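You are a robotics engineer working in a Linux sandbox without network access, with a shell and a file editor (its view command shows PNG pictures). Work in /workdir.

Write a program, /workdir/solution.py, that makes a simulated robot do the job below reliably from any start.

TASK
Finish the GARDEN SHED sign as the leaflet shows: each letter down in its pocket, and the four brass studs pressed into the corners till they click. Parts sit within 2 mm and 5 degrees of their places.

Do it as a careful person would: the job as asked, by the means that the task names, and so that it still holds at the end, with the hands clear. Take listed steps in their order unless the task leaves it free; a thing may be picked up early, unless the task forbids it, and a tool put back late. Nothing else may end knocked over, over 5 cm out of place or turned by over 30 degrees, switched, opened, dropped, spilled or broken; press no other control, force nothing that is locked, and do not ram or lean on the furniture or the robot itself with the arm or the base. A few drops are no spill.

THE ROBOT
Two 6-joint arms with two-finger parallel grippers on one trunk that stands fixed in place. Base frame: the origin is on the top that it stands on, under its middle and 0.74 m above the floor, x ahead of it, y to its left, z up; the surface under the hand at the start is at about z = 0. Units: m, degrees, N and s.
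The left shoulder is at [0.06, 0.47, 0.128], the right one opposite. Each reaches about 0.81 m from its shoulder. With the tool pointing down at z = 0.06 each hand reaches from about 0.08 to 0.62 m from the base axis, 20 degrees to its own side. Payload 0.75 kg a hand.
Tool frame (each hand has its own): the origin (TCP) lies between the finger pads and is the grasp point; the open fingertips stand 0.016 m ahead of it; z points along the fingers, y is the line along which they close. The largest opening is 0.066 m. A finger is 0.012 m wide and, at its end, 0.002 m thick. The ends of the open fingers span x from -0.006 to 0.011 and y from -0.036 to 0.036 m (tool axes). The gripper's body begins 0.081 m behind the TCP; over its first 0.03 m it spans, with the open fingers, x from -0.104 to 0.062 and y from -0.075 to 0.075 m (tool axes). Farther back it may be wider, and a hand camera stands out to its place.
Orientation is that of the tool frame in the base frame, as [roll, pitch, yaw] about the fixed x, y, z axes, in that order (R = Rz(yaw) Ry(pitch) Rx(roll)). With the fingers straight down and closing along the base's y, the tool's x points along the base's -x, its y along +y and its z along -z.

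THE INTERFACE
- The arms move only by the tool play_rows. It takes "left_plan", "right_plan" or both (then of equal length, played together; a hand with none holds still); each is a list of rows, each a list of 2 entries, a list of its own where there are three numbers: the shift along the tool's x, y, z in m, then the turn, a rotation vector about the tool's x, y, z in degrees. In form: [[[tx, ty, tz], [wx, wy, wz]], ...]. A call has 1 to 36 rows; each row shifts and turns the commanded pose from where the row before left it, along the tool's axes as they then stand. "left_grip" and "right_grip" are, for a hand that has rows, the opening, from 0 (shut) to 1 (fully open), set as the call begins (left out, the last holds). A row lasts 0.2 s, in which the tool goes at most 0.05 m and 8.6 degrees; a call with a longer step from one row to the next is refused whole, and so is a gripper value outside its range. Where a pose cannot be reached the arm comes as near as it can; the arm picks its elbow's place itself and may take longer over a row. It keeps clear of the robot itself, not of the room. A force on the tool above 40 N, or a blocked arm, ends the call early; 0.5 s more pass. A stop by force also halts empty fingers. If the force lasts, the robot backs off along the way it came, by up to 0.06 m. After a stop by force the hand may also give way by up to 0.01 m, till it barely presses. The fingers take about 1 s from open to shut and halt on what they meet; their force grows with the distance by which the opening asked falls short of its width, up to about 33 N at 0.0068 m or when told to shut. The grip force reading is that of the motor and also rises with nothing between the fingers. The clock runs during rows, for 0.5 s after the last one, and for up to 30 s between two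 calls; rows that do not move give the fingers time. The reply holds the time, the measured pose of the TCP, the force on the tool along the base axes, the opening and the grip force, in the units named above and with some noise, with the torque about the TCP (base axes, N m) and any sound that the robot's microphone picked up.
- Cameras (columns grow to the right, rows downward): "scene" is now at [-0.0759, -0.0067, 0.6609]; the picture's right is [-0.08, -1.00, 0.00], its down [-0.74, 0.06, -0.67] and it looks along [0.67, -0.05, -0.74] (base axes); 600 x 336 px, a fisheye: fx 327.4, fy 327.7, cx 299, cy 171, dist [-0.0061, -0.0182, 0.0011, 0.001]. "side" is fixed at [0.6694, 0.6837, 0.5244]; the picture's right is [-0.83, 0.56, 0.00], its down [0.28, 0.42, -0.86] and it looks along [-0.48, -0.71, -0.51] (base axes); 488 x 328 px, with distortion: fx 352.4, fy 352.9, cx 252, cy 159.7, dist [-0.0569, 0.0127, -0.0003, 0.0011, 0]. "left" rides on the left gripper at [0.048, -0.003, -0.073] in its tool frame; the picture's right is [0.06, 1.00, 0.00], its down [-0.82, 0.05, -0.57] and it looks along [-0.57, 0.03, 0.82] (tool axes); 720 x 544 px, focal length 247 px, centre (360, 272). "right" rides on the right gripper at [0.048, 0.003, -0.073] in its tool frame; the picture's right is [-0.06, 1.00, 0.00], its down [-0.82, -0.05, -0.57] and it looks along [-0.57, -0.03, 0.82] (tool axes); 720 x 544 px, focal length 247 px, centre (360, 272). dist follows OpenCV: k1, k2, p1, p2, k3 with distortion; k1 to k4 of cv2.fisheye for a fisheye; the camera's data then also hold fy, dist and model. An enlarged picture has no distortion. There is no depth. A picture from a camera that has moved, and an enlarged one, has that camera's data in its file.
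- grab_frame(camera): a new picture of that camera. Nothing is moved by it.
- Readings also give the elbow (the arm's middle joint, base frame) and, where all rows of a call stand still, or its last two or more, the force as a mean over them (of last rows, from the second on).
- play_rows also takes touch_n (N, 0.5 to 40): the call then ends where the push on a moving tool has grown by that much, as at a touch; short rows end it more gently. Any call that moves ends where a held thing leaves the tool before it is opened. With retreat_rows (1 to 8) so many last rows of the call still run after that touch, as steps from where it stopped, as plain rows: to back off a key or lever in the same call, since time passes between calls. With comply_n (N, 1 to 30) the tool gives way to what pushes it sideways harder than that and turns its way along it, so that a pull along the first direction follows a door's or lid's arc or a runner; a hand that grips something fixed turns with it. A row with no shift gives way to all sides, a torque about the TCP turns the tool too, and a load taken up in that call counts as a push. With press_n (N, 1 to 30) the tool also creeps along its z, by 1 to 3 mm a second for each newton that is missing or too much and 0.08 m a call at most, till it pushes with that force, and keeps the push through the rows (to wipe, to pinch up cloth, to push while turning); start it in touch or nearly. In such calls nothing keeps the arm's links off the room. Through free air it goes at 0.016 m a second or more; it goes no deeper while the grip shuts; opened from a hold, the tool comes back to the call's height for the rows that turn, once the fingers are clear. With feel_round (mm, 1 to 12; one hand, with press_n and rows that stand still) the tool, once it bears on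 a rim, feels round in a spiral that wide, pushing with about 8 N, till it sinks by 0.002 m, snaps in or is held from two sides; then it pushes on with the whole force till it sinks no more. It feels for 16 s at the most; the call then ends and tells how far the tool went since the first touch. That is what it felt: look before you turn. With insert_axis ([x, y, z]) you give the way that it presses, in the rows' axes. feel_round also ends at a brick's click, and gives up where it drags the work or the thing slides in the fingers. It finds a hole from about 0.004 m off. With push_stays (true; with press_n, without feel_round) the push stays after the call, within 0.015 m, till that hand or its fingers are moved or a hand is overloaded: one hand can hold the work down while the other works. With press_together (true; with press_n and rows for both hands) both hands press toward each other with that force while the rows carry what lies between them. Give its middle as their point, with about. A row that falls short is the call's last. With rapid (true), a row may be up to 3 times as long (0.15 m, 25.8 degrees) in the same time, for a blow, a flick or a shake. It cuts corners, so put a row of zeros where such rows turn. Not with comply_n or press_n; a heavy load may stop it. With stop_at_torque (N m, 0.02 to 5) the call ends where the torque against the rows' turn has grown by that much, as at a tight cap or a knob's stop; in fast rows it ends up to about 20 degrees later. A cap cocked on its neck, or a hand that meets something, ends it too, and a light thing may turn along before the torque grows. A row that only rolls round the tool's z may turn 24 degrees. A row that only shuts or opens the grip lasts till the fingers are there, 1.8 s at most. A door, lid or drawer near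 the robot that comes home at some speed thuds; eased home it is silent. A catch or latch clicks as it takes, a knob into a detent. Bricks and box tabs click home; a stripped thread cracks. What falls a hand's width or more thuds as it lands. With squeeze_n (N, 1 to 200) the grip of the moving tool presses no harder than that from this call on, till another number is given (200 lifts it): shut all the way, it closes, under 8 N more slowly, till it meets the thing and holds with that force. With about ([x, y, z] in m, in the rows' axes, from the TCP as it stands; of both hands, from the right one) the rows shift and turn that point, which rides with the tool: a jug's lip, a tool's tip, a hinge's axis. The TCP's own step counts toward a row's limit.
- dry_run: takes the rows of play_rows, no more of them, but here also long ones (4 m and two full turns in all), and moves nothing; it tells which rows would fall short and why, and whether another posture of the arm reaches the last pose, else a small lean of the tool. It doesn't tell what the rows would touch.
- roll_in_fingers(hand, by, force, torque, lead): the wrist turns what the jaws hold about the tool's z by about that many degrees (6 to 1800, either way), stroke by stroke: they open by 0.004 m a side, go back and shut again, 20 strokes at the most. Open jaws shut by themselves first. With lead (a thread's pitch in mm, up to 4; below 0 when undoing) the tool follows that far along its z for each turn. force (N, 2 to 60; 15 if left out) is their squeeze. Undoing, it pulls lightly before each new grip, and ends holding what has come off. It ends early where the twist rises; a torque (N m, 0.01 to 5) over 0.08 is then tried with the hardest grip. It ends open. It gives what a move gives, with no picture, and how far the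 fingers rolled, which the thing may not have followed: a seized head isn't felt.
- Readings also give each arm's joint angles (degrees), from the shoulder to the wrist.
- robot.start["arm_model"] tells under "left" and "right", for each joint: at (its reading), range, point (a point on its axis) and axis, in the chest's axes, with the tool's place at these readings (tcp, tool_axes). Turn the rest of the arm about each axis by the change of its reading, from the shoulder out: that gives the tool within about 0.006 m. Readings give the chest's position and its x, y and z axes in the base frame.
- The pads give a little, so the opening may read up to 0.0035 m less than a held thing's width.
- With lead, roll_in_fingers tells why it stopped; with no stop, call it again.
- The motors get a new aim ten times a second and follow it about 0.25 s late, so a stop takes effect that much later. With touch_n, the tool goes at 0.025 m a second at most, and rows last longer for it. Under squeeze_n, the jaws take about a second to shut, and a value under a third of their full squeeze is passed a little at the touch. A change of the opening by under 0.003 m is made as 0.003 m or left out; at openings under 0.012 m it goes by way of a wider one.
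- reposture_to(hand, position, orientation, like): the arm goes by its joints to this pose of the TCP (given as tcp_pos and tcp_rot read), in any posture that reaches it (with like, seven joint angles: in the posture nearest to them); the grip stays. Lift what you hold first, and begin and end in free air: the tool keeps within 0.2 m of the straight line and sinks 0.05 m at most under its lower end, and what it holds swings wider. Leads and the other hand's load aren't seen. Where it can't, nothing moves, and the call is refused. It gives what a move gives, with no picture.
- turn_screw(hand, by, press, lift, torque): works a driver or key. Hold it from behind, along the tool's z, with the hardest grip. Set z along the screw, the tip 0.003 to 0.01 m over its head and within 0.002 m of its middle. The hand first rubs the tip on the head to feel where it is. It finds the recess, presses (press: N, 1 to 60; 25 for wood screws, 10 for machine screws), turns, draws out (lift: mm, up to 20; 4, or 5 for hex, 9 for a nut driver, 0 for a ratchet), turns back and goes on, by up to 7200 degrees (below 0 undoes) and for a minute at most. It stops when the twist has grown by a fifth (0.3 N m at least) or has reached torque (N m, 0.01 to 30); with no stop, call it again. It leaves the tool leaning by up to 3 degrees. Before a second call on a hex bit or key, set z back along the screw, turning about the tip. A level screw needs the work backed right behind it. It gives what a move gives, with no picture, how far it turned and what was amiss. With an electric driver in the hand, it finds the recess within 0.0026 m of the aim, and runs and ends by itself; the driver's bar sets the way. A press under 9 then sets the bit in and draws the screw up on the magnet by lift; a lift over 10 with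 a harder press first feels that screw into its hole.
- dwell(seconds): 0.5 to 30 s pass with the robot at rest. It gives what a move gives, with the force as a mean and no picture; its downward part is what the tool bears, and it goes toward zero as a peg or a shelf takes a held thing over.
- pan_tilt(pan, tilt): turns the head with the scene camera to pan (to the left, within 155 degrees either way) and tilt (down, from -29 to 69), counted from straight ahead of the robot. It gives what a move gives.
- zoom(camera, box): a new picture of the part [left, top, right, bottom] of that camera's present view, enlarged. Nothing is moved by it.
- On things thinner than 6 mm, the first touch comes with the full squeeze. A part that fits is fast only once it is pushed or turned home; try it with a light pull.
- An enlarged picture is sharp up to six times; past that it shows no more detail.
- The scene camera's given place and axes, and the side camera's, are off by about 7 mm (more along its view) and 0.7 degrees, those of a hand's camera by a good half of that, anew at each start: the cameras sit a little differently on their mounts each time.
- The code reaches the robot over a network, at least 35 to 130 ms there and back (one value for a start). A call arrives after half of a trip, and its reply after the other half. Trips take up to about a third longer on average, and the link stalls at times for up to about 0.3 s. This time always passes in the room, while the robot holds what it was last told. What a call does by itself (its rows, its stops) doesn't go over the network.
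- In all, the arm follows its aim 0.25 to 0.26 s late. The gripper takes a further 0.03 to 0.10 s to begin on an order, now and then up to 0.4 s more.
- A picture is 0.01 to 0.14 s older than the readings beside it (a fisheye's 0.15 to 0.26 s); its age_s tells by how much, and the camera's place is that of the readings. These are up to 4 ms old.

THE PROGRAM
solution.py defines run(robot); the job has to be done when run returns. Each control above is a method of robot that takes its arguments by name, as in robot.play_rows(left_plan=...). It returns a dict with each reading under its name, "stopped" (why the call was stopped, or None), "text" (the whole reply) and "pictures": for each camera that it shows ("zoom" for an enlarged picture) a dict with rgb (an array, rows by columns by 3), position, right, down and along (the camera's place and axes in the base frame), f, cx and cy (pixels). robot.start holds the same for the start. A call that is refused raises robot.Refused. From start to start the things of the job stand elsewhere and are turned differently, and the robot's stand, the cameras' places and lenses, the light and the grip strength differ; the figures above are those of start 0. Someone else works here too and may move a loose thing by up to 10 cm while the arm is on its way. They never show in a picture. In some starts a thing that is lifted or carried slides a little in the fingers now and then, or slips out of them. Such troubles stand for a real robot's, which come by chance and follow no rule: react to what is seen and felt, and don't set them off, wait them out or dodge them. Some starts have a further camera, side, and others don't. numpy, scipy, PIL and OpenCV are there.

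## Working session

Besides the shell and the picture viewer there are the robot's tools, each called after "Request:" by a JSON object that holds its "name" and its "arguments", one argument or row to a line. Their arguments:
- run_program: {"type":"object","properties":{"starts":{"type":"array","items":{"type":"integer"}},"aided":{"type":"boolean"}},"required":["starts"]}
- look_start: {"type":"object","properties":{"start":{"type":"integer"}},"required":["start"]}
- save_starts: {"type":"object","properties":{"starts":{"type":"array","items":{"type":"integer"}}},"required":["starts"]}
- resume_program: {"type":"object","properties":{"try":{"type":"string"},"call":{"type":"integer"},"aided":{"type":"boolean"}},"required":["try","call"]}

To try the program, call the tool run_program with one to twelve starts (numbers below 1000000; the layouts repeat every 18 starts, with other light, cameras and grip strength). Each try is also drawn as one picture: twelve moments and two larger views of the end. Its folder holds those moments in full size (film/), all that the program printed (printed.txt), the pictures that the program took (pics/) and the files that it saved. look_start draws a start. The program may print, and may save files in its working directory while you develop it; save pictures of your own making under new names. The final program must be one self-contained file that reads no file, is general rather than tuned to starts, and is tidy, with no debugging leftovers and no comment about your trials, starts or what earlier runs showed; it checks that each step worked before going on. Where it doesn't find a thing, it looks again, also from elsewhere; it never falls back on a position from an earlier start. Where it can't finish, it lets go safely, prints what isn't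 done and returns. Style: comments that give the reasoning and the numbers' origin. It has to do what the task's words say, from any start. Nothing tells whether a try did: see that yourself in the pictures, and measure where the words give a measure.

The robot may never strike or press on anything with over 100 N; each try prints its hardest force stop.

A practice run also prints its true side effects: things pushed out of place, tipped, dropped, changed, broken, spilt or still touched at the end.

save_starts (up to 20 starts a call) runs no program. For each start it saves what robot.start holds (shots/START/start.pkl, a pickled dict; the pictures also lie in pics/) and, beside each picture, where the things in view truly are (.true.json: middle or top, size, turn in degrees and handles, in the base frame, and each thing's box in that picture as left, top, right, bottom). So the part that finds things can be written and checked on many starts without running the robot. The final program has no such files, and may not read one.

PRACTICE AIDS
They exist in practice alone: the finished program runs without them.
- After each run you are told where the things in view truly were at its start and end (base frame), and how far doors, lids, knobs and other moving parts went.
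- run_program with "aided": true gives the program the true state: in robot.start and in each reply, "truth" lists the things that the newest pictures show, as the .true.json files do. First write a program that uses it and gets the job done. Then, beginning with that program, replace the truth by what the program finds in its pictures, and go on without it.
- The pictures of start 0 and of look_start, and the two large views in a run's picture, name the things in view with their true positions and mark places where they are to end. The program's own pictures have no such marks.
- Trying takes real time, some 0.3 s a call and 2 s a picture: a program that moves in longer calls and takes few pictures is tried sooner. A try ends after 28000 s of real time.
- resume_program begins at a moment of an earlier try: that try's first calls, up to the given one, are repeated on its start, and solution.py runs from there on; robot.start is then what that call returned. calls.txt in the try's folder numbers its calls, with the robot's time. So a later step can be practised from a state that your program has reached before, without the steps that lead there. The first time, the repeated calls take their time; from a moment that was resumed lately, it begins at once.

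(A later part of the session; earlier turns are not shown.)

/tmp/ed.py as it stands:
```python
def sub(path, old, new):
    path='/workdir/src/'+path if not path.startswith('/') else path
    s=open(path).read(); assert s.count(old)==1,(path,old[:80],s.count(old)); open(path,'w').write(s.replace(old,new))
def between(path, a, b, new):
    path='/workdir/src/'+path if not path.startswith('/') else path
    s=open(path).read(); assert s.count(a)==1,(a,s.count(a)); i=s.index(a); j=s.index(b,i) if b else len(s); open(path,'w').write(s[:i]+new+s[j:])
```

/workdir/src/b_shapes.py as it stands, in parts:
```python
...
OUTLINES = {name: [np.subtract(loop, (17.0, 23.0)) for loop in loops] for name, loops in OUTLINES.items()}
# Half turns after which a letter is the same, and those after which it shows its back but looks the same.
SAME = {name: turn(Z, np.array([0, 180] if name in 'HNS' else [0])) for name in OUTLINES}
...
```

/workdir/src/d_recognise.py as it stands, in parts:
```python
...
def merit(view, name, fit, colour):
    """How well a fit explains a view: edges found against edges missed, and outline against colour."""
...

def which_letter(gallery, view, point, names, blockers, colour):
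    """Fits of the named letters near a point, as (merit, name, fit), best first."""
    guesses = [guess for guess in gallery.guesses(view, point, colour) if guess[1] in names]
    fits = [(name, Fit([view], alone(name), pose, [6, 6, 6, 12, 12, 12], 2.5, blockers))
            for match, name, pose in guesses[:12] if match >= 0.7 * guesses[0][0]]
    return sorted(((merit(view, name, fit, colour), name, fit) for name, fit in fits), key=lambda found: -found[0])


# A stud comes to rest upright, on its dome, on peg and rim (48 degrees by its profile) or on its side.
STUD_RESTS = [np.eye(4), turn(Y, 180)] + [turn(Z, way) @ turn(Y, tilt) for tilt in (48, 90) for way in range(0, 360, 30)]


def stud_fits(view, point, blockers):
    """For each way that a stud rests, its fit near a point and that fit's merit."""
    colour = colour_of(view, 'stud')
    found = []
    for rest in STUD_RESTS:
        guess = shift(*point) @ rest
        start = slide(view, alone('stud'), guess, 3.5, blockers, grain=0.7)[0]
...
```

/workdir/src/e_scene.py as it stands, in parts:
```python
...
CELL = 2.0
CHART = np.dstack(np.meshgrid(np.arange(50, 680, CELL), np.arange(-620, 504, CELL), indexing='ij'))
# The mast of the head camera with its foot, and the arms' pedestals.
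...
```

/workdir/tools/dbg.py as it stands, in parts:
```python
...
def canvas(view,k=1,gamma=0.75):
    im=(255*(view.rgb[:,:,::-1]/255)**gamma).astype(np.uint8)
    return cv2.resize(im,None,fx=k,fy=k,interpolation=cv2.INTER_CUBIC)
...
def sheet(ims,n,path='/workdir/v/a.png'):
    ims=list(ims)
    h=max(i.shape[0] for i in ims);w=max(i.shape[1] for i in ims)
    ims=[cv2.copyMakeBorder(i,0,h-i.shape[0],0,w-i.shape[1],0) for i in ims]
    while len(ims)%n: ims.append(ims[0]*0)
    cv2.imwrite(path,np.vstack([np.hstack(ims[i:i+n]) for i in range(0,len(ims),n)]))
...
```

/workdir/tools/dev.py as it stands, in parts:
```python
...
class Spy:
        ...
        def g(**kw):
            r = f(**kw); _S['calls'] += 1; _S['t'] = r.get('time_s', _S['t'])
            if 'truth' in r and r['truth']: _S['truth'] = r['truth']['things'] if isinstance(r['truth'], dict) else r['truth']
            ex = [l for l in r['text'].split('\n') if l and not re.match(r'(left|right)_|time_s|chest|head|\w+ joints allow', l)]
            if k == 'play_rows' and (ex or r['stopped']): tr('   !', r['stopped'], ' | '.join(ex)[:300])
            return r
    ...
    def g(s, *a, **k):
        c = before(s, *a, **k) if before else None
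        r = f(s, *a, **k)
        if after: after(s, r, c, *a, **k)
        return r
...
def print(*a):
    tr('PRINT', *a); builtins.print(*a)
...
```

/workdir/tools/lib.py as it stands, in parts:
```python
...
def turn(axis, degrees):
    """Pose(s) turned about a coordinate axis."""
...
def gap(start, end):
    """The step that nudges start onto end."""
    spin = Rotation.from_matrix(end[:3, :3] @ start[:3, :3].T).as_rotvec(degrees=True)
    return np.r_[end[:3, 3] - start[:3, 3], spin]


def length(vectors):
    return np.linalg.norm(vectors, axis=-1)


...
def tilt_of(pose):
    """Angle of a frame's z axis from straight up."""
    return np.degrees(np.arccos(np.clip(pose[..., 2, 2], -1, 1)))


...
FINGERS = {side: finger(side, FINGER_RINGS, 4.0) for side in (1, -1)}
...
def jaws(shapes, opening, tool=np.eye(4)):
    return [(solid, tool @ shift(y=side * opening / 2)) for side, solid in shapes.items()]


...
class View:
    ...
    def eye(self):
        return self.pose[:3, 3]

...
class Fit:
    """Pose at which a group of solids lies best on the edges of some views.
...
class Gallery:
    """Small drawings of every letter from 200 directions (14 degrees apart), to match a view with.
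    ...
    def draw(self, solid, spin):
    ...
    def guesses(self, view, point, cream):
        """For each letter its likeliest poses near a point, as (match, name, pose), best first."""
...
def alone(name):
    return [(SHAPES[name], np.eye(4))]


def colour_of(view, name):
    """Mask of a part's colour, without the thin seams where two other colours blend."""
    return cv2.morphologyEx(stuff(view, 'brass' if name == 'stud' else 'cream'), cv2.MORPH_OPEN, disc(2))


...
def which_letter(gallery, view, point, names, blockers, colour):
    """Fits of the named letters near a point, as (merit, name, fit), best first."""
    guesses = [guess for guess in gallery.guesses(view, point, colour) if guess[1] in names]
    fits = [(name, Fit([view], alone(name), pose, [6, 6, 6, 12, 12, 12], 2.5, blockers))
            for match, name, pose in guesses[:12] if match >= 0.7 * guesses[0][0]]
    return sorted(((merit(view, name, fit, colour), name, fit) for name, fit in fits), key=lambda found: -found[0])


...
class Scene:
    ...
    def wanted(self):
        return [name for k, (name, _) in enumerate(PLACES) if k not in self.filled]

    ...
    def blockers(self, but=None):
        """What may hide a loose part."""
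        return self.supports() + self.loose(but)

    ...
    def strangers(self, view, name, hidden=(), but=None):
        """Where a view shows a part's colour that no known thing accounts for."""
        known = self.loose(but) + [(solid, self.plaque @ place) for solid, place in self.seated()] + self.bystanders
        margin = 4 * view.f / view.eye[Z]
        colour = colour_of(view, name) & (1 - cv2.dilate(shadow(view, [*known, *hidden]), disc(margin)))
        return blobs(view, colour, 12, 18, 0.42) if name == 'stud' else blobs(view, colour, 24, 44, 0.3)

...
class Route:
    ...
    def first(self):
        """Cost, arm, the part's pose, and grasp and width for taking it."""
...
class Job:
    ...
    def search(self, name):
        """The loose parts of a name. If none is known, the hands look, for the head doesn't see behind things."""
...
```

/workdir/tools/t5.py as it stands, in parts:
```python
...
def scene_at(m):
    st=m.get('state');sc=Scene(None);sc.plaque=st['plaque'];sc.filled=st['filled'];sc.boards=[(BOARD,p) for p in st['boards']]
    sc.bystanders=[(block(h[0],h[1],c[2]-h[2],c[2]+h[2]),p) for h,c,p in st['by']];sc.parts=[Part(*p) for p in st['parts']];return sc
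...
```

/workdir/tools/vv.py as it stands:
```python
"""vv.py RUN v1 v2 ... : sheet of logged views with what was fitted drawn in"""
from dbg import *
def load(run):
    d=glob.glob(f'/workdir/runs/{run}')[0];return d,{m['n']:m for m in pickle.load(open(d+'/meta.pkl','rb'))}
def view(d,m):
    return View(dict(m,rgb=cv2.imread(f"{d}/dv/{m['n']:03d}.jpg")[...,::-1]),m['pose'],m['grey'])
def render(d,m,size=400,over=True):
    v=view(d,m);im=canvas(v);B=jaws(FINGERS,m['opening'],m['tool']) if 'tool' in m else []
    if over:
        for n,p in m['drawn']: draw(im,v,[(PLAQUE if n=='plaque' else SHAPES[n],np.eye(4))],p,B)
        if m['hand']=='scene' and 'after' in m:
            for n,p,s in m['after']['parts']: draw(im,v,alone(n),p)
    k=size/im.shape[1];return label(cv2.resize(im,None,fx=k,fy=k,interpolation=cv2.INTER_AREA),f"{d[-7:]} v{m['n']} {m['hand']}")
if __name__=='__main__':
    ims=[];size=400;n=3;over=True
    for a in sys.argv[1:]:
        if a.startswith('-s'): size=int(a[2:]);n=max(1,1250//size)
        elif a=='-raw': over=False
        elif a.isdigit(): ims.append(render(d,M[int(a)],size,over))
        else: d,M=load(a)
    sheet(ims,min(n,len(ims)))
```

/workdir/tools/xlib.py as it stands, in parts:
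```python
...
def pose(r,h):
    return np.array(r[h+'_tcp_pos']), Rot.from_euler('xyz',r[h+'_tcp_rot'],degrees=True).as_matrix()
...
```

```bash
cd /workdir; grep -h TILTS runs/016_start*/trace.txt; grep -n "lN\|DROP\|STUDY\|SURVEY\|route\|PRINT\|TAKE\|PUT" runs/016_start70/trace.txt | cut -c1-260 | sed -n 20,90p; ls runs/016_start70
```

```text
1419   2089 v462 TILTS [('n', 34)]
 843   1355 v236 TILTS []
 775   1146 v222 TILTS [('h', 180)]
 918   1407 v255 TILTS []
1157   1669 v378 TILTS []
 813   1218 v236 TILTS []
 927   1349 v264 TILTS []
 722   1098 v206 TILTS [('d', 180)]
 773   1208 v214 TILTS []
1273   1826 v430 TILTS [('d', 180)]
55: 112    201 v37  PRINT Trying again: forced slip
57: 120    212 v38  SURVEY [318.9 -74.7 27.0 t0 az0 h176] filled 1 new: D?[132.5 25.0 28.4 t89 az84 h175] gone: [] real 301
58: 122    217 v39  STUDY D [132.5 25.0 28.4 t89 az84 h175] -> G[136.1 25.4 24.8 t90 az84 h174](truly cut g  [-4.12 -8.43  0.2 ] t90 y173.0)
59: 122    217 v39    route G [136.1 25.4 24.8 t90 az84 h174] cost inf left 46 lean 90
60: 122    217 v39    route G [136.1 25.4 24.8 t90 az84 h174] cost 31.05 left 34 lean 49
61: 122    217 v39  TAKE left G [136.1 25.4 24.8 t90 az84 h174] q [-63.  22. 115. -68.  47.  70.] room [-4.32]
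67: 130    229 v41  PUT left G [130.0 75.0 21.7 t40 az174 h-96] lean 13 q [-75.  21. 101. -13.  62. -66.]
71: 138    243 v43  STUDY G [130.0 75.0 21.7 t40 az174 h-96] -> G[136.3 73.7 9.1 t0 az0 h-95](truly cut g  [-4.29 -7.67 -0.05] t0 y-96.0)
72: 138    243 v43    route G [136.3 73.7 9.1 t0 az0 h-95] cost 0.16 right 46 lean 8
73: 138    243 v43  TAKE right G [136.3 73.7 9.1 t0 az0 h-95] q [82. 38. 71.  2. 63. -6.] room [9.55]
121: 207    320 v64  SURVEY [319.2 -79.0 27.0 t0 az0 h177] filled 2 new:  gone: [] real 472
122: 207    320 v64    route R [229.2 258.1 17.0 t90 az-169 h24] cost inf left 34 lean 90
123: 207    320 v64    route R [229.2 258.1 17.0 t90 az-169 h24] cost 5.47 left 46 lean 7
124: 207    320 v64  TAKE left R [229.2 258.1 17.0 t90 az-169 h24] q [-60.  -2. 137.  11.  41.  99.] room [1.87]
130: 215    336 v66  PUT left R [130.0 75.0 17.8 t40 az-156 h24] lean 42 q [-63.  24. 109. -49.  60. 121.]
131: 216    337 v66  DROP R [227.0 257.6 62.6 t89 az-169 h13]
134: 218    339 v66  PRINT Trying again: forced slip
136: 226    349 v67  SURVEY [319.2 -79.0 27.0 t0 az0 h177] filled 2 new: R?[231.9 254.1 23.3 t91 az-154 h116] gone: [] real 504
137: 228    357 v68  STUDY R [231.9 254.1 23.3 t91 az-154 h116] -> R[231.9 254.4 23.2 t90 az-155 h115](truly cut r  [-2.9  -8.36 -0.15] t90 y115.0)
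138: 228    357 v68    route R [231.9 254.4 23.2 t90 az-155 h115] cost 3.63 left 34 lean 22
139: 228    357 v68  TAKE left R [231.9 254.4 23.2 t90 az-155 h115] q [ -70.    1.  134.   30.   50. -118.] room [5.54]
145: 237    376 v70  PUT left R [100.0 -75.0 21.7 t40 az-126 h144] lean 27 q [ -80.   35.   82.  -25.   46. -121.]
149: 247    395 v72  STUDY R [100.0 -75.0 21.7 t40 az-126 h144] -> R[102.7 -69.0 9.1 t0 az0 h145](truly cut r  [-3.73 -8.02 -0.06] t0 y145.0)
150: 247    395 v72    route R [102.7 -69.0 9.1 t0 az0 h145] cost 0.41 right 46 lean 0
151: 247    395 v72  TAKE right R [102.7 -69.0 9.1 t0 az0 h145] q [ 82.  17. 108.   1.  56. 114.] room [8.17]
158: 256    407 v74  DROP R [106.6 -69.2 68.5 t1 az104 h146]
161: 258    410 v74  PRINT Trying again: forced slip
162: 264    416 v75  SURVEY [319.2 -79.0 27.0 t0 az0 h177] filled 2 new: R[124.1 -87.7 8.9 t0 az0 h173] gone: [] real 575
163: 264    416 v75    route R [124.1 -87.7 8.9 t0 az0 h173] cost 0.66 right 46 lean 15
164: 264    416 v75  TAKE right R [124.1 -87.7 8.9 t0 az0 h173] q [ 86.  16. 111. -17.  57. 101.] room [4.56]
195: 307    459 v88  SURVEY [319.1 -79.1 27.0 t0 az0 h177] filled 3 new:  gone: [] real 636
196: 307    459 v88    route N [369.6 188.9 26.0 t0 az0 h-73] cost 0.34 left 34 lean 15
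197: 307    459 v88  TAKE left N [369.6 188.9 26.0 t0 az0 h-73] q [-38.  25.  92. -12.  71. 127.] room [9.52]
204: 316    476 v90  DROP N [364.7 143.1 66.6 t4 az-119 h-63]
207: 318    479 v90  PRINT Trying again: forced slip
208: 324    486 v91  SURVEY [319.1 -79.1 27.0 t0 az0 h177] filled 3 new: N?[424.9 102.8 9.0 t180 az80 h-30] gone: [] real 663
209: 326    494 v92  STUDY N [424.9 102.8 9.0 t180 az80 h-30] -> N[424.5 102.4 9.6 t179 az-109 h-30](truly cut n  [-2.55 -8.36 -0.64] t180 y-30.0)
210: 326    494 v92    route N [424.5 102.4 9.6 t179 az-109 h-30] cost 8.21 left 46 lean 30
211: 326    494 v92  TAKE left N [424.5 102.4 9.6 t179 az-109 h150] q [-51.  22. 105.  23.  24. -42.] room [9.38]
217: 334    508 v94  PUT left N [130.0 150.0 18.7 t104 az-12 h-12] lean 46 q [-108.   11.  129.   57.   59.   42.]
218: 335    512 v94  DROP N [274.7 95.5 37.9 t145 az47 h99]
221: 337    514 v94  PRINT Trying again: forced slip
223: 345    522 v95  SURVEY [319.1 -79.1 27.0 t0 az0 h177] filled 3 new: N?[283.4 141.4 16.9 t33 az-89 h-90] gone: [] real 700
224: 347    530 v96  STUDY N [283.4 141.4 16.9 t33 az-89 h-90] -> H[283.9 141.3 17.0 t33 az-90 h90](truly cut n  [-2.9  -8.28  0.02] t34 y90.0)
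225: 369    568 v106 PRINT Trying again: no N can be reached
226: 375    572 v107 SURVEY [319.1 -79.1 27.0 t0 az0 h177] filled 3 new:  gone: [] real 747
227: 397    609 v117 PRINT Trying again: no N can be reached
228: 403    613 v118 SURVEY [319.1 -79.1 27.0 t0 az0 h177] filled 3 new:  gone: [] real 789
229: 425    650 v128 PRINT Trying again: no N can be reached
230: 431    654 v129 SURVEY [319.1 -79.1 27.0 t0 az0 h177] filled 3 new:  gone: [] real 831
231: 447    684 v136 STUDY D [596.3 -62.6 20.6 t51 az-11 h-30] -> 
232: 455    696 v140 PRINT Trying again: no N can be reached
233: 461    700 v141 SURVEY [319.1 -79.1 27.0 t0 az0 h177] filled 3 new:  gone: [] real 877
234: 477    730 v148 STUDY D [596.4 -61.9 20.6 t51 az-11 h-29] -> 
235: 485    742 v152 PRINT Trying again: no N can be reached
236: 491    747 v153 SURVEY [319.1 -79.1 27.0 t0 az0 h177] filled 3 new:  gone: [] real 923
237: 513    784 v163 PRINT Trying again: no N can be reached
238: 519    788 v164 SURVEY [319.1 -79.1 27.0 t0 az0 h177] filled 3 new:  gone: [] real 962
239: 541    825 v174 PRINT Trying again: no N can be reached
240: 547    830 v175 SURVEY [319.1 -79.1 27.0 t0 az0 h177] filled 3 new:  gone: [] real 1003
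241: 561    851 v182 STUDY D [595.8 21.5 28.1 t57 az-10 h-114] -> 
242: 563    852 v183 STUDY E [574.7 22.1 27.7 t57 az-9 h47] -> 
243: 573    871 v187 PRINT Trying again: no N can be reached
244: 579    875 v188 SURVEY [319.1 -79.1 27.0 t0 az0 h177] filled 3 new:  gone: [] real 1047
245: 579    875 v188   route D [446.7 279.8 25.9 t0 az0 h26] cost 1.23 left 34 lean 22
246: 579    875 v188   route D [439.5 -329.9 25.9 t0 az0 h-96] cost 0.09 right 46 lean 0
247: 579    875 v188 TAKE right D [439.5 -329.9 25.9 t0 az0 h-96] q [ 19.  17. 104.   2.  60. -68.] room [9.41]
268: 609    909 v197 SURVEY [319.1 -79.0 27.0 t0 az0 h177] filled 4 new:  gone: [] real 1089
269: 609    909 v197   route E [369.4 254.3 26.0 t0 az0 h-5] cost 1.32 left 34 lean 15
270: 609    909 v197   route E [278.6 -342.6 26.1 t0 az0 h129] cost 0.22 right 46 lean 0
271: 609    909 v197 TAKE right E [278.6 -342.6 26.1 t0 az0 h129] q [ 28.  -8. 138.   1.  51.  76.] room [9.57]
calls.txt
ctl.pkl
dv
film
film.png
meta.pkl
pics
printed.txt
solution.py
trace.txt
```

```bash
cd /workdir; python tools/vv.py -s410 016_start70 90 92 96 97; cat tools/t5.py
```

```text
from vv import *
import lib
lib.Gallery=lambda:None
def scene_at(m):
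    st=m.get('state');sc=Scene(None);sc.plaque=st['plaque'];sc.filled=st['filled'];sc.boards=[(BOARD,p) for p in st['boards']]
    sc.bystanders=[(block(h[0],h[1],c[2]-h[2],c[2]+h[2]),p) for h,c,p in st['by']];sc.parts=[Part(*p) for p in st['parts']];return sc
if __name__=='__main__':
  ims=[]
  for run,vs,P in (('013_start56',(16,17,43),(532,-260,12)),('013_start62',(13,14,36),(546,-202,12))):
    d,M=load(run)
    for n in vs:
        m=M[n];v=view(d,m);sc=scene_at(m);F=jaws(FINGERS,m['opening'],m['tool'])
        part=min(sc.parts,key=lambda p:length(p.point-P));pts=sc.strangers(v,'stud',F,part);print(run,n,pts)
        fs=stud_fits(v,np.array(pts[0]),sc.blockers(part)+F);o=np.argsort([-f[0] for f in fs])[:3]
        print([(k,round(fs[k][0],2),round(fs[k][1].score,2)) for k in o],fs[o[0]][1].pose[:3,3])
        im=canvas(v);im[colour_of(v,'stud')>0,0]=255;draw(im,v,alone('stud'),fs[o[0]][1].pose);ims.append(cv2.resize(im,None,fx=.55,fy=.55))
  sheet(ims,3)
```

View /workdir/v/a.png

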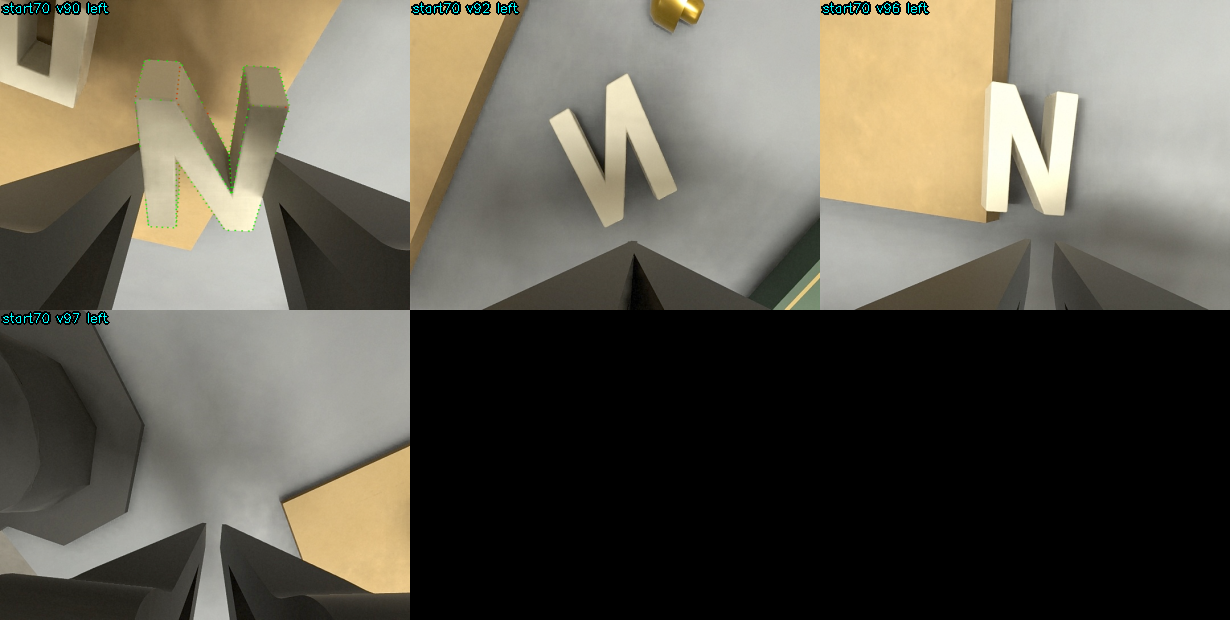

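```bash
cd /workdir; cat tools/vv.py; cat > tools/t9.py <<'E'
from vv import *
import lib
G=Gallery()
from t5 import scene_at
d,M=load('016_start70')
m=M[96];v=view(d,m);sc=scene_at(m);F=jaws(FINGERS,m['opening'],m['tool'])
P=np.array([283.4,141.4,16.9])
sc.parts=[p for p in sc.parts if length(p.point-P)>5]
pts=[p for p in sc.strangers(v,'A',F) if length(p-P)<45];print(pts)
col=colour_of(v,'A');ims=[]
for p in [P,*pts[:2]]:
    print([(round(g[0],2),g[1]) for g in G.guesses(v,p,col)[:14]])
    f=which_letter(G,v,p,set(sc.wanted())-{'stud'},sc.blockers()+F,col)
    print([(round(a,2),n,round(b.score,2),b.count,round(tilt_of(b.pose))) for a,n,b in f])
    for a,n,b in f[:3]:
        im=canvas(v);draw(im,v,alone(n),b.pose);ims.append(im)
im=canvas(v);im[col>0,0]=255;ims.append(im)
sheet([cv2.resize(i,None,fx=.6,fy=.6) for i in ims],3)
E
python tools/t9.py
```

```text
"""vv.py RUN v1 v2 ... : sheet of logged views with what was fitted drawn in"""
from dbg import *
def load(run):
    d=glob.glob(f'/workdir/runs/{run}')[0];return d,{m['n']:m for m in pickle.load(open(d+'/meta.pkl','rb'))}
def view(d,m):
    return View(dict(m,rgb=cv2.imread(f"{d}/dv/{m['n']:03d}.jpg")[...,::-1]),m['pose'],m['grey'])
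def render(d,m,size=400,over=True):
    v=view(d,m);im=canvas(v);B=jaws(FINGERS,m['opening'],m['tool']) if 'tool' in m else []
    if over:
        for n,p in m['drawn']: draw(im,v,[(PLAQUE if n=='plaque' else SHAPES[n],np.eye(4))],p,B)
        if m['hand']=='scene' and 'after' in m:
            for n,p,s in m['after']['parts']: draw(im,v,alone(n),p)
    k=size/im.shape[1];return label(cv2.resize(im,None,fx=k,fy=k,interpolation=cv2.INTER_AREA),f"{d[-7:]} v{m['n']} {m['hand']}")
if __name__=='__main__':
    ims=[];size=400;n=3;over=True
    for a in sys.argv[1:]:
        if a.startswith('-s'): size=int(a[2:]);n=max(1,1250//size)
        elif a=='-raw': over=False
        elif a.isdigit(): ims.append(render(d,M[int(a)],size,over))
        else: d,M=load(a)
    sheet(ims,min(n,len(ims)))
[array([284., 138.,  24.])]
[(np.float32(13.41), 'N'), (np.float32(12.66), 'N'), (np.float32(12.21), 'N'), (np.float32(11.45), 'N'), (np.float32(10.72), 'H'), (np.float32(10.36), 'H'), (np.float32(10.27), 'H'), (np.float32(9.57), 'H'), (np.float32(9.45), 'R'), (np.float32(9.2), 'R'), (np.float32(9.14), 'R'), (np.float32(8.78), 'R'), (np.float32(8.27), 'A'), (np.float32(8.18), 'A')]
[(np.float64(-0.09), 'H', np.float64(0.71), 195, 33), (np.float64(-0.09), 'H', np.float64(0.71), 194, 33), (np.float64(-0.26), 'N', np.float64(0.74), 172, 23), (np.float64(-0.26), 'N', np.float64(0.74), 172, 23), (np.float64(-0.26), 'N', np.float64(0.72), 172, 22), (np.float64(-0.33), 'N', np.float64(0.64), 206, 23), (np.float64(-1.21), 'H', np.float64(0.29), 199, 43), (np.float64(-1.28), 'H', np.float64(0.34), 232, 38)]
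[(np.float32(13.61), 'N'), (np.float32(12.64), 'N'), (np.float32(12.42), 'N'), (np.float32(11.19), 'N'), (np.float32(10.05), 'H'), (np.float32(9.97), 'H'), (np.float32(9.82), 'H'), (np.float32(9.78), 'H'), (np.float32(9.72), 'R'), (np.float32(9.43), 'R'), (np.float32(9.0), 'R'), (np.float32(8.94), 'R'), (np.float32(8.21), 'A'), (np.float32(8.1), 'D')]
[(np.float64(-0.08), 'H', np.float64(0.71), 195, 33), (np.float64(-0.08), 'H', np.float64(0.71), 195, 33), (np.float64(-0.24), 'N', np.float64(0.73), 172, 22), (np.float64(-0.24), 'N', np.float64(0.74), 172, 23), (np.float64(-0.95), 'N', np.float64(0.33), 226, 43), (np.float64(-1.01), 'N', np.float64(0.37), 230, 31), (np.float64(-1.19), 'H', np.float64(0.31), 199, 43), (np.float64(-1.24), 'H', np.float64(0.35), 231, 40)]
```

View /workdir/v/a.png

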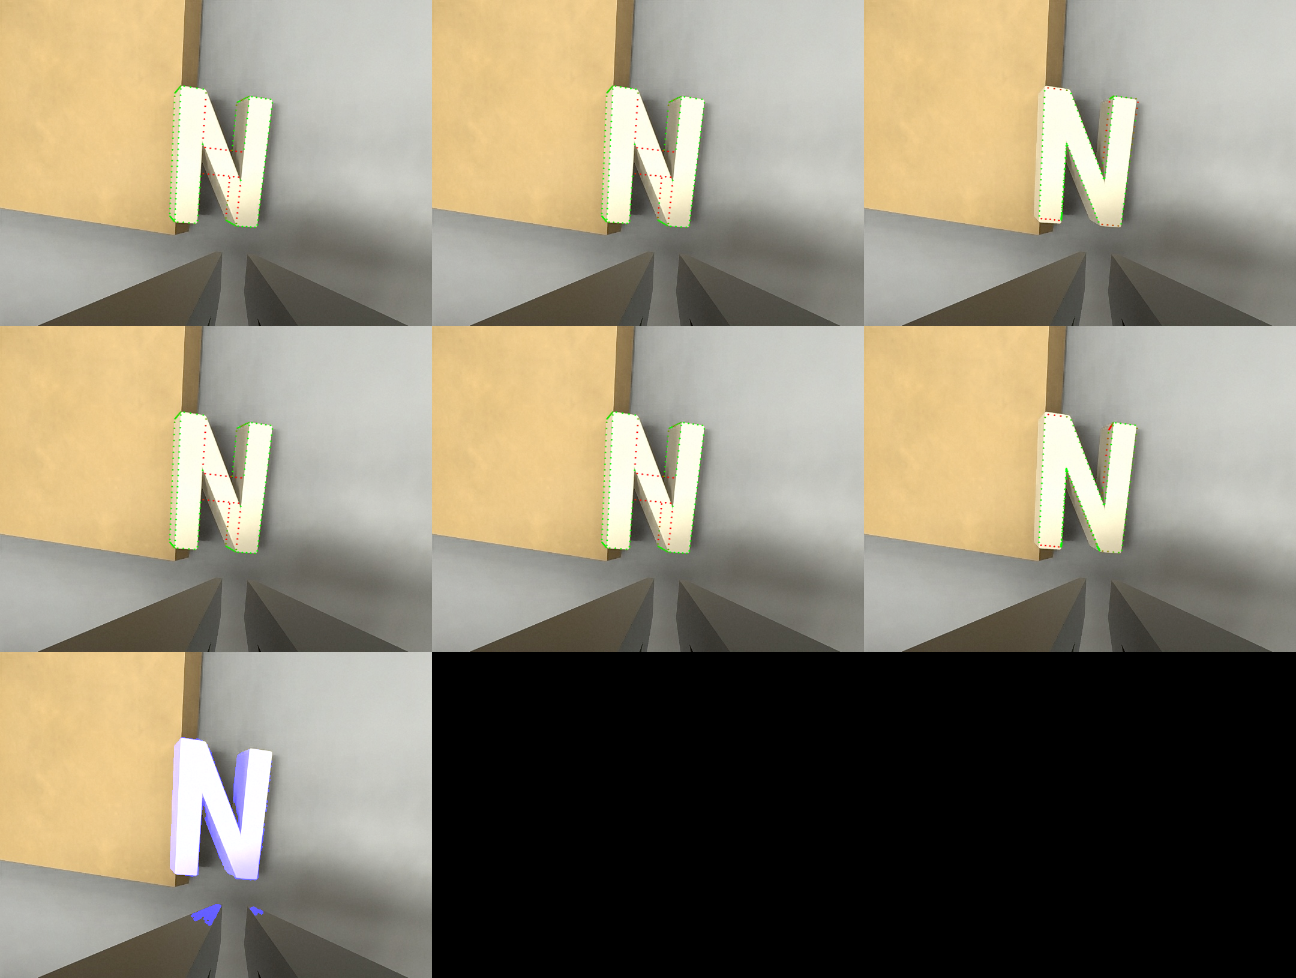

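```bash
cd /workdir; grep -n "DROP\|STUDY\|SURVEY\|PRINT\|TAKE\|PUT" runs/016_start75/trace.txt | cut -c1-230 | awk -F: '$1>440' | head -40 | tail -24;  grep -n "DROP\|PUT" runs/016_start82/trace.txt | tail -5; python tools/vv.py -s1200 -raw 016_start75 224
```

```text
517: 728   1056 v212 PUT left stud [130.0 75.0 9.6 t54 az-48 h-48] lean 19 q [-86.  13. 119.  22.  36. 130.]
518: 729   1058 v212 DROP stud [129.6 72.7 58.6 t87 az-167 h170]
521: 731   1060 v212 PRINT Trying again: forced slip
522: 737   1065 v213 SURVEY [417.3 6.7 27.0 t0 az0 h-84] filled 13 new:  gone: [] real 1449
523: 759   1101 v223 PRINT Trying again: no stud can be reached
524: 765   1106 v224 SURVEY [417.3 6.7 27.0 t0 az0 h-84] filled 13 new:  gone: [] real 1488
525: 787   1141 v234 PRINT Trying again: no stud can be reached
526: 793   1146 v235 SURVEY [417.3 6.7 27.0 t0 az0 h-84] filled 13 new:  gone: [] real 1528
527: 815   1182 v245 PRINT Trying again: no stud can be reached
528: 821   1186 v246 SURVEY [417.3 6.7 27.0 t0 az0 h-84] filled 13 new:  gone: [] real 1565
529: 843   1222 v256 PRINT Trying again: no stud can be reached
530: 849   1227 v257 SURVEY [417.3 6.7 27.0 t0 az0 h-84] filled 13 new:  gone: [] real 1603
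531: 871   1263 v267 PRINT Trying again: no stud can be reached
532: 877   1267 v268 SURVEY [417.3 6.7 27.0 t0 az0 h-84] filled 13 new:  gone: [] real 1640
533: 899   1303 v278 PRINT Trying again: no stud can be reached
534: 905   1307 v279 SURVEY [417.3 6.7 27.0 t0 az0 h-84] filled 13 new:  gone: [] real 1678
535: 927   1344 v289 PRINT Trying again: no stud can be reached
536: 933   1348 v290 SURVEY [417.2 6.7 27.0 t0 az0 h-84] filled 13 new:  gone: [] real 1716
537: 955   1384 v300 PRINT Trying again: no stud can be reached
538: 961   1388 v301 SURVEY [417.3 6.7 27.0 t0 az0 h-84] filled 13 new:  gone: [] real 1755
539: 983   1423 v311 PRINT Trying again: no stud can be reached
540: 989   1427 v312 SURVEY [417.3 6.7 27.0 t0 az0 h-84] filled 13 new:  gone: [] real 1792
541:1011   1464 v322 PRINT Trying again: no stud can be reached
542:1017   1468 v323 SURVEY [417.3 6.7 27.0 t0 az0 h-84] filled 13 new:  gone: [] real 1830
326: 466    635 v143 DROP D [290.7 -15.5 56.9 t2 az-68 h-124]
404: 561    758 v170 PUT left stud [130.0 75.0 9.6 t54 az0 h0] lean 14 q [-88.  18. 109.  21.  53. -98.]
419: 581    806 v175 DROP stud [300.2 117.3 71.1 t21 az94 h160]
433: 598    831 v178 PUT right stud [130.0 -75.0 9.6 t54 az0 h0] lean 13 q [ 86.  20. 104. -15.  55.  96.]
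477: 656    923 v193 PUT left stud [130.0 150.0 9.6 t54 az-144 h-144] lean 23 q [-64.   6. 131. -29.  44. -76.]
```

View /workdir/v/a.png

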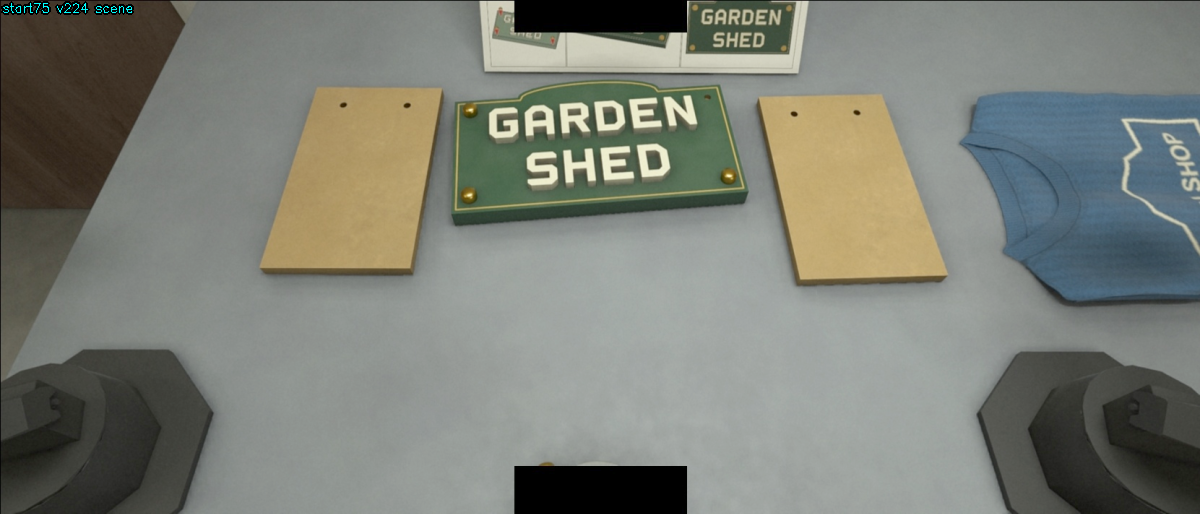

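```bash
cd /workdir; ls runs/016_start75/pics | tail -12; ls runs/016_start75/pics | wc -l; python - <<'E'
import cv2,glob,numpy as np
f=sorted(glob.glob('/workdir/runs/016_start75/pics/*scene.png'))[-1];print(f)
a=cv2.resize(cv2.imread(f),None,fx=1.3,fy=1.3,interpolation=cv2.INTER_CUBIC)
b=cv2.imread(sorted(glob.glob('/workdir/start0/pics/000_side.png'))[0]);b=cv2.resize(b,(int(b.shape[1]*a.shape[0]/b.shape[0]),a.shape[0]))
cv2.imwrite('/workdir/v/a.png',np.hstack([a,b]))
E
```

```text
987_zoom.json
987_zoom.png
989_zoom.json
989_zoom.png
991_zoom.json
991_zoom.png
995_zoom.json
995_zoom.png
997_zoom.json
997_zoom.png
999_zoom.json
999_zoom.png
986
/workdir/runs/016_start75/pics/976_scene.png
```

View /workdir/v/a.png

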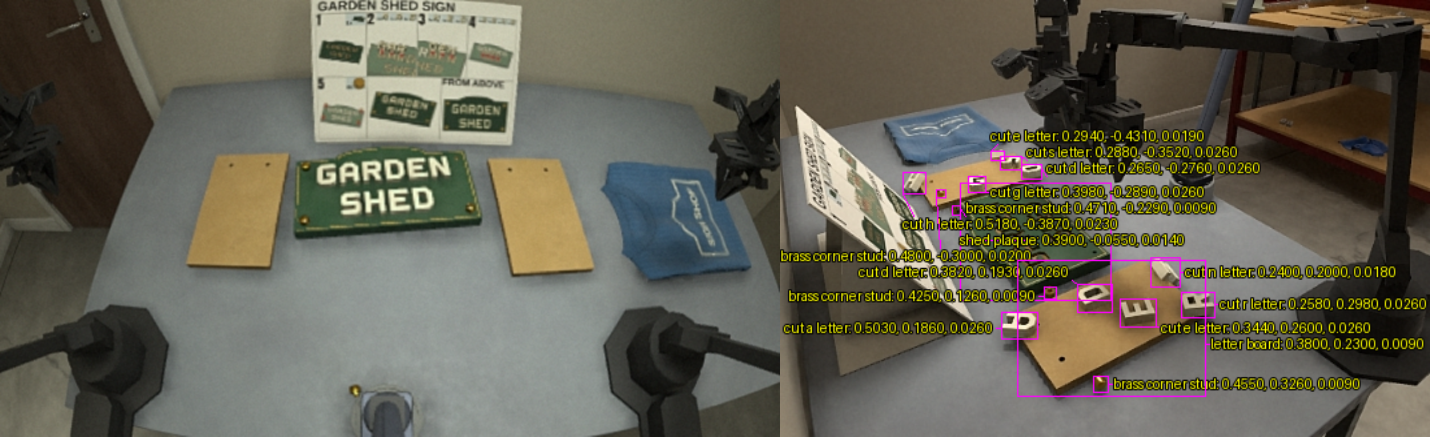

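```bash
cd /workdir; cp -r src /tmp/src_before_017; cat /tmp/ed.py; cat > /tmp/e1.py <<'E'
from ed import *
between('d_recognise.py','def which_letter(','# A stud comes to rest','''def which_letter(gallery, view, point, names, blockers, colour):
    """Fits of the named letters near a point, as (merit, name, fit), best first."""
    def fitted(name, pose):
        fit = Fit([view], alone(name), pose, [6, 6, 6, 12, 12, 12], 2.5, blockers)
        return merit(view, name, fit, colour), name, fit

    guesses = [guess for guess in gallery.guesses(view, point, colour) if guess[1] in names]
    found = [fitted(name, pose) for match, name, pose in guesses[:12] if match >= 0.7 * guesses[0][0]]
    found.sort(key=lambda entry: -entry[0])
    # All letters fill the same box, and a wrong one may have found that box better than the right one.
    for _, name, fit in found[1:6]:
        if name != found[0][1]:
            poses = found[0][2].pose @ HALF_TURNS
            found.append(fitted(name, min(poses, key=lambda pose: length(gap(pose, fit.pose)))))
    return sorted(found, key=lambda entry: -entry[0])


''')
sub('b_shapes.py',"# Half turns after which a letter is the same,","HALF_TURNS = np.array([np.eye(4), turn(X, 180), turn(Y, 180), turn(Z, 180)])\n# Half turns after which a letter is the same,")
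sub('e_scene.py',"np.arange(50, 680, CELL)","np.arange(0, 680, CELL)")
E
cd /tmp && python e1.py; cd /workdir; tools/build.sh; python tools/t9.py; head -30 tools/t2.py
```

```text
def sub(path, old, new):
    path='/workdir/src/'+path if not path.startswith('/') else path
    s=open(path).read(); assert s.count(old)==1,(path,old[:80],s.count(old)); open(path,'w').write(s.replace(old,new))
def between(path, a, b, new):
    path='/workdir/src/'+path if not path.startswith('/') else path
    s=open(path).read(); assert s.count(a)==1,(a,s.count(a)); i=s.index(a); j=s.index(b,i) if b else len(s); open(path,'w').write(s[:i]+new+s[j:])
[array([284., 138.,  24.])]
[(np.float32(13.41), 'N'), (np.float32(12.66), 'N'), (np.float32(12.21), 'N'), (np.float32(11.45), 'N'), (np.float32(10.72), 'H'), (np.float32(10.36), 'H'), (np.float32(10.27), 'H'), (np.float32(9.57), 'H'), (np.float32(9.45), 'R'), (np.float32(9.2), 'R'), (np.float32(9.14), 'R'), (np.float32(8.78), 'R'), (np.float32(8.27), 'A'), (np.float32(8.18), 'A')]
[(np.float64(-0.09), 'H', np.float64(0.71), 195, 33), (np.float64(-0.09), 'H', np.float64(0.71), 194, 33), (np.float64(-0.24), 'N', np.float64(0.75), 174, 24), (np.float64(-0.24), 'N', np.float64(0.75), 174, 24), (np.float64(-0.24), 'N', np.float64(0.75), 174, 24), (np.float64(-0.26), 'N', np.float64(0.74), 172, 23), (np.float64(-0.26), 'N', np.float64(0.74), 172, 23), (np.float64(-0.26), 'N', np.float64(0.72), 172, 22), (np.float64(-0.31), 'N', np.float64(0.71), 149, 24), (np.float64(-0.33), 'N', np.float64(0.64), 206, 23), (np.float64(-1.21), 'H', np.float64(0.29), 199, 43), (np.float64(-1.28), 'H', np.float64(0.34), 232, 38)]
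[(np.float32(13.61), 'N'), (np.float32(12.64), 'N'), (np.float32(12.42), 'N'), (np.float32(11.19), 'N'), (np.float32(10.05), 'H'), (np.float32(9.97), 'H'), (np.float32(9.82), 'H'), (np.float32(9.78), 'H'), (np.float32(9.72), 'R'), (np.float32(9.43), 'R'), (np.float32(9.0), 'R'), (np.float32(8.94), 'R'), (np.float32(8.21), 'A'), (np.float32(8.1), 'D')]
[(np.float64(-0.08), 'H', np.float64(0.71), 195, 33), (np.float64(-0.08), 'H', np.float64(0.71), 195, 33), (np.float64(-0.24), 'N', np.float64(0.75), 174, 24), (np.float64(-0.24), 'N', np.float64(0.75), 174, 24), (np.float64(-0.24), 'N', np.float64(0.73), 172, 22), (np.float64(-0.24), 'N', np.float64(0.74), 172, 23), (np.float64(-0.31), 'N', np.float64(0.71), 149, 24), (np.float64(-0.31), 'N', np.float64(0.71), 149, 24), (np.float64(-0.95), 'N', np.float64(0.33), 226, 43), (np.float64(-1.01), 'N', np.float64(0.37), 230, 31), (np.float64(-1.19), 'H', np.float64(0.31), 199, 43), (np.float64(-1.24), 'H', np.float64(0.35), 231, 40)]
from dbg import *
arms=[Arm(FakeRobot,h) for h in('left','right')]
for s in map(int,sys.argv[1:]):
    sc=load_scene(s);t0=time.time();out=[];n=0
    if s==31:
        for p in sc.parts:
            if p.name=='G' and p.point[0]>500: p.name='S'
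    for ks in [[1],[0],[2],[5],[3],[4],[7],[6],[8],[9]]+[[10,11,12,13]]*4:
        ks=[k for k in ks if k not in sc.filled];name=PLACES[ks[0]][0]
        R=[Route(sc,arms,p,ks,[]) for p in sc.parts if p.name==name];F=[r.first() for r in R]
        i=np.argmin([f[0] for f in F]);r,f=R[i],F[i];part=r.part;txt=f'{name}{tilt_of(part.pose):.0f}[{f[0]:.1f}]'
        for it in range(5):
            cost,arm,pose,g,w=f
            if cost==np.inf: txt+=' INF';sc.filled.add(ks[0]);break
            k,to=r.next(arm,g,w);n+=1
            T=(to if k is None else sc.plaque@to)@g
            txt+=f' {arm.name[0]}{w}:{180-tilt_of(pose@g):.0f}/{hand_room((pose@g)[None],w+10,r.solids)[0]:.0f}>{180-tilt_of(T):.0f}'+(f'e{arm.joints_for(T)[2]:.0f}' if arm.joints_for(T)[2]<42 else '')
            if k is not None: sc.filled.add(k);break
            j=np.argmin([length(gap(to,q)) for q in r.stages]);rel=releases_of(name);rest=rel[j%len(rel)][1]
            part.pose=r.stages[j-j%len(rel)+rest];r=Route(sc,arms,part,ks,[]);f=r.first()
        sc.parts.remove(part);out.append(txt)
    print(s,f'{time.time()-t0:.0f}s n={n}',' | '.join(out),flush=True)
```

```bash
cd /workdir; cat >> tools/t9.py <<'E'
H=f[0][2].pose;ims=[]
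for T in (H@HALF_TURNS)[[0,1]]:
    im=canvas(v);draw(im,v,alone('N'),T);ims.append(im[100:400,250:500])
    for sl in (0.5,1,2.5):
        g=Fit([v],alone('N'),T,[6,6,6,12,12,12],sl,sc.blockers()+F);print(sl,g.score,g.count,gap(T,g.pose),merit(v,'N',g,col))
    im=canvas(v);draw(im,v,alone('N'),g.pose);ims.append(im[100:400,250:500])
sheet([cv2.resize(i,None,fx=1.3,fy=1.3) for i in ims],4)
E
python tools/t9.py | tail -6
```

```text
0.5 0.9074045310824849 209 [-0.02 -0.01  0.01 -0.03  0.06  0.11] 0.5733936933772624
1 0.9074199600789643 209 [-0.02 -0.01  0.01 -0.03  0.06  0.11] 0.5734259399799045
2.5 0.7123251186750005 149 [ 0.8   0.16 -4.08 -9.31 -2.94 -1.56] -0.30758748418871773
0.5 0.6124319365411736 208 [-0.02  0.08 -0.12  0.23  0.15  0.18] -0.355541744855206
1 0.6119536347771007 208 [-0.02  0.08 -0.12  0.23  0.15  0.18] -0.35550538715956365
2.5 0.471107503118123 185 [ 0.12  0.16 -2.5  -5.51 -2.65 -0.86] -0.8509258745522741
```

View /workdir/v/a.png

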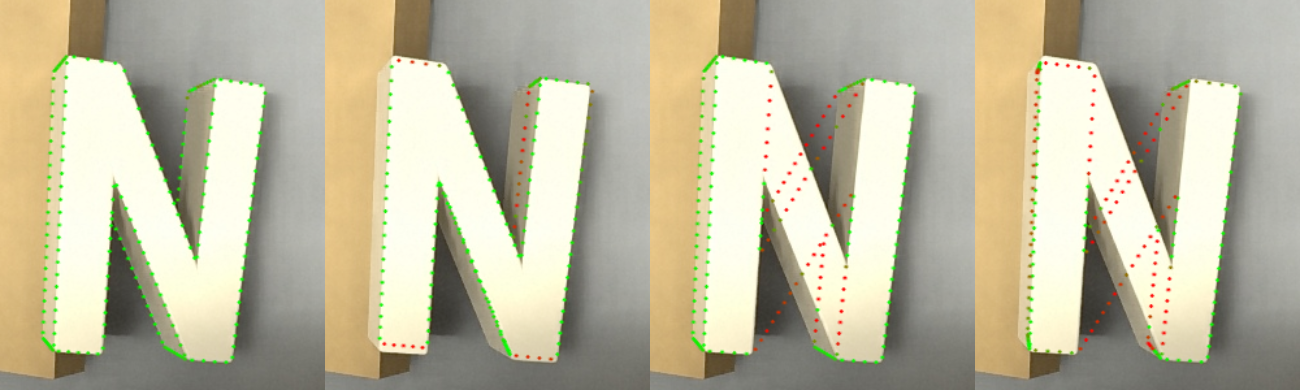

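```bash
cd /workdir; ls runs | cut -c1-3 | uniq -c; grep -l truly runs/*/trace.txt | wc -l; grep -h "STUDY [A-Z]" runs/01[246]*/trace.txt | grep -c truly; cat > tools/t10.py <<'E'
from vv import *
import lib,re,time
G=Gallery()
from t5 import scene_at
part=int(sys.argv[1]);N=0
res=[]
for d in sorted(glob.glob('/workdir/runs/01[46]_*'))[part::2]:
    _,M=load(d.split('/')[-1])
    for l in open(d+'/trace.txt'):
        r=re.search(r'v(\d+)\s+STUDY [A-Z] \[(\S+) (\S+) (\S+) .*truly cut (\w).*\] t(\S+) y',l)
        if not r: continue
        m=M[int(r[1])]
        if 'tool' not in m: continue
        v=view(d,m);sc=scene_at(m);F=jaws(FINGERS,m['opening'],m['tool']);P=np.array([float(r[k]) for k in (2,3,4)])
        sc.parts=[p for p in sc.parts if length(p.point-P)>2];B=sc.blockers()+F;col=colour_of(v,'A');names=set(sc.wanted())-{'stud'}
        t0=time.time()
        def fitted(name,pose,slack):
            fit=Fit([v],alone(name),pose,[6,6,6,12,12,12],slack,B);return merit(v,name,fit,col),name,fit
        gs=[g for g in G.guesses(v,P,col) if g[1] in names];gs=[g for g in gs[:12] if g[0]>=.7*gs[0][0]]
        t1=time.time()
        A={s:sorted([fitted(n,p,s) for _,n,p in gs],key=lambda e:-e[0]) for s in (2.5,1.5,1.0)}
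        t2=time.time()
        def cross(found):
            out=list(found)
            for _,name,fit in found[1:6]:
                if name!=found[0][1]:
                    out.append(fitted(name,min(found[0][2].pose@HALF_TURNS,key=lambda p:length(gap(p,fit.pose))),1))
            return sorted(out,key=lambda e:-e[0])
        V=[A[2.5],A[1.5],A[1.0],cross(A[2.5]),sorted(A[2.5]+A[1.0],key=lambda e:-e[0])]
        best=max(x[0][0] for x in V);row=[x[0][0]>best-.1 and x[0][1]==r[5].upper() for x in V];res.append(row)
        if not all(row): print(d[-11:],r[1],r[5],r[6],[f'{x[0][1]}{x[0][0]:.2f}/t{tilt_of(x[0][2].pose):.0f}' for x in V],f'{t1-t0:.1f} {t2-t1:.1f}',flush=True)
print(len(res),np.sum(res,0))
E
(OMP_NUM_THREADS=1 python tools/t10.py 0 > /tmp/o0 2>&1 & OMP_NUM_THREADS=1 python tools/t10.py 1 > /tmp/o1 2>&1; wait); cat /tmp/o0 /tmp/o1
```

```text
      1 002
      1 003
      1 004
      1 005
      9 006
      9 007
      3 008
      1 009
      3 010
      3 011
      2 012
     12 013
      1 014
     12 015
     10 016
12
74
Traceback (most recent call last):
  File "/workdir/tools/t10.py", line 8, in <module>
    _,M=load(d.split('/')[-1])
        ~~~~^^^^^^^^^^^^^^^^^^
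  File "/workdir/tools/vv.py", line 4, in load
    d=glob.glob(f'/workdir/runs/{run}')[0];return d,{m['n']:m for m in pickle.load(open(d+'/meta.pkl','rb'))}
                                                                                   ~~~~^^^^^^^^^^^^^^^^^^^^
FileNotFoundError: [Errno 2] No such file or directory: '/workdir/runs/014_start77/meta.pkl'
016_start70 22 r 90 ['R-0.36/t90', 'R-0.75/t87', 'R-0.87/t85', 'R-0.36/t90', 'R-0.36/t90'] 0.1 0.8
016_start70 96 n 34 ['H-0.09/t33', 'N0.57/t33', 'N0.57/t33', 'N0.57/t33', 'N0.57/t33'] 0.1 0.5
016_start73 55 r 0 ['R0.20/t1', 'R0.22/t3', 'R0.05/t4', 'R0.20/t1', 'R0.20/t1'] 0.1 0.4
016_start75 21 r 32 ['R0.47/t32', 'R0.28/t32', 'R0.20/t31', 'R0.47/t32', 'R0.47/t32'] 0.1 0.5
016_start75 138 e 0 ['E0.50/t1', 'E0.50/t1', 'E-0.03/t7', 'E0.50/t1', 'E0.50/t1'] 0.1 0.3
016_start79 17 h 90 ['H0.11/t91', 'H0.11/t91', 'H-0.49/t99', 'H0.11/t91', 'H0.11/t91'] 0.1 0.8
016_start79 18 g 30 ['G-0.49/t150', 'G0.31/t30', 'G0.31/t30', 'G-0.49/t150', 'G0.31/t30'] 0.1 0.6
016_start79 19 n 32 ['N-0.02/t28', 'N0.35/t32', 'N-0.01/t28', 'N-0.02/t28', 'N-0.01/t28'] 0.1 0.6
016_start79 22 r 32 ['R0.43/t32', 'R0.43/t32', 'R0.11/t32', 'R0.43/t32', 'R0.43/t32'] 0.1 0.5
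016_start79 31 a 0 ['A0.12/t1', 'A0.16/t5', 'A0.03/t176', 'A0.12/t1', 'A0.12/t1'] 0.1 0.6
016_start79 35 a 0 ['A0.01/t177', 'A0.17/t5', 'A0.05/t6', 'A0.01/t177', 'A0.05/t6'] 0.1 0.5
016_start79 92 r 90 ['R0.01/t89', 'R0.01/t89', 'R-0.38/t86', 'R0.01/t89', 'R0.01/t89'] 0.1 0.8
33 [29 31 23 30 31]
```

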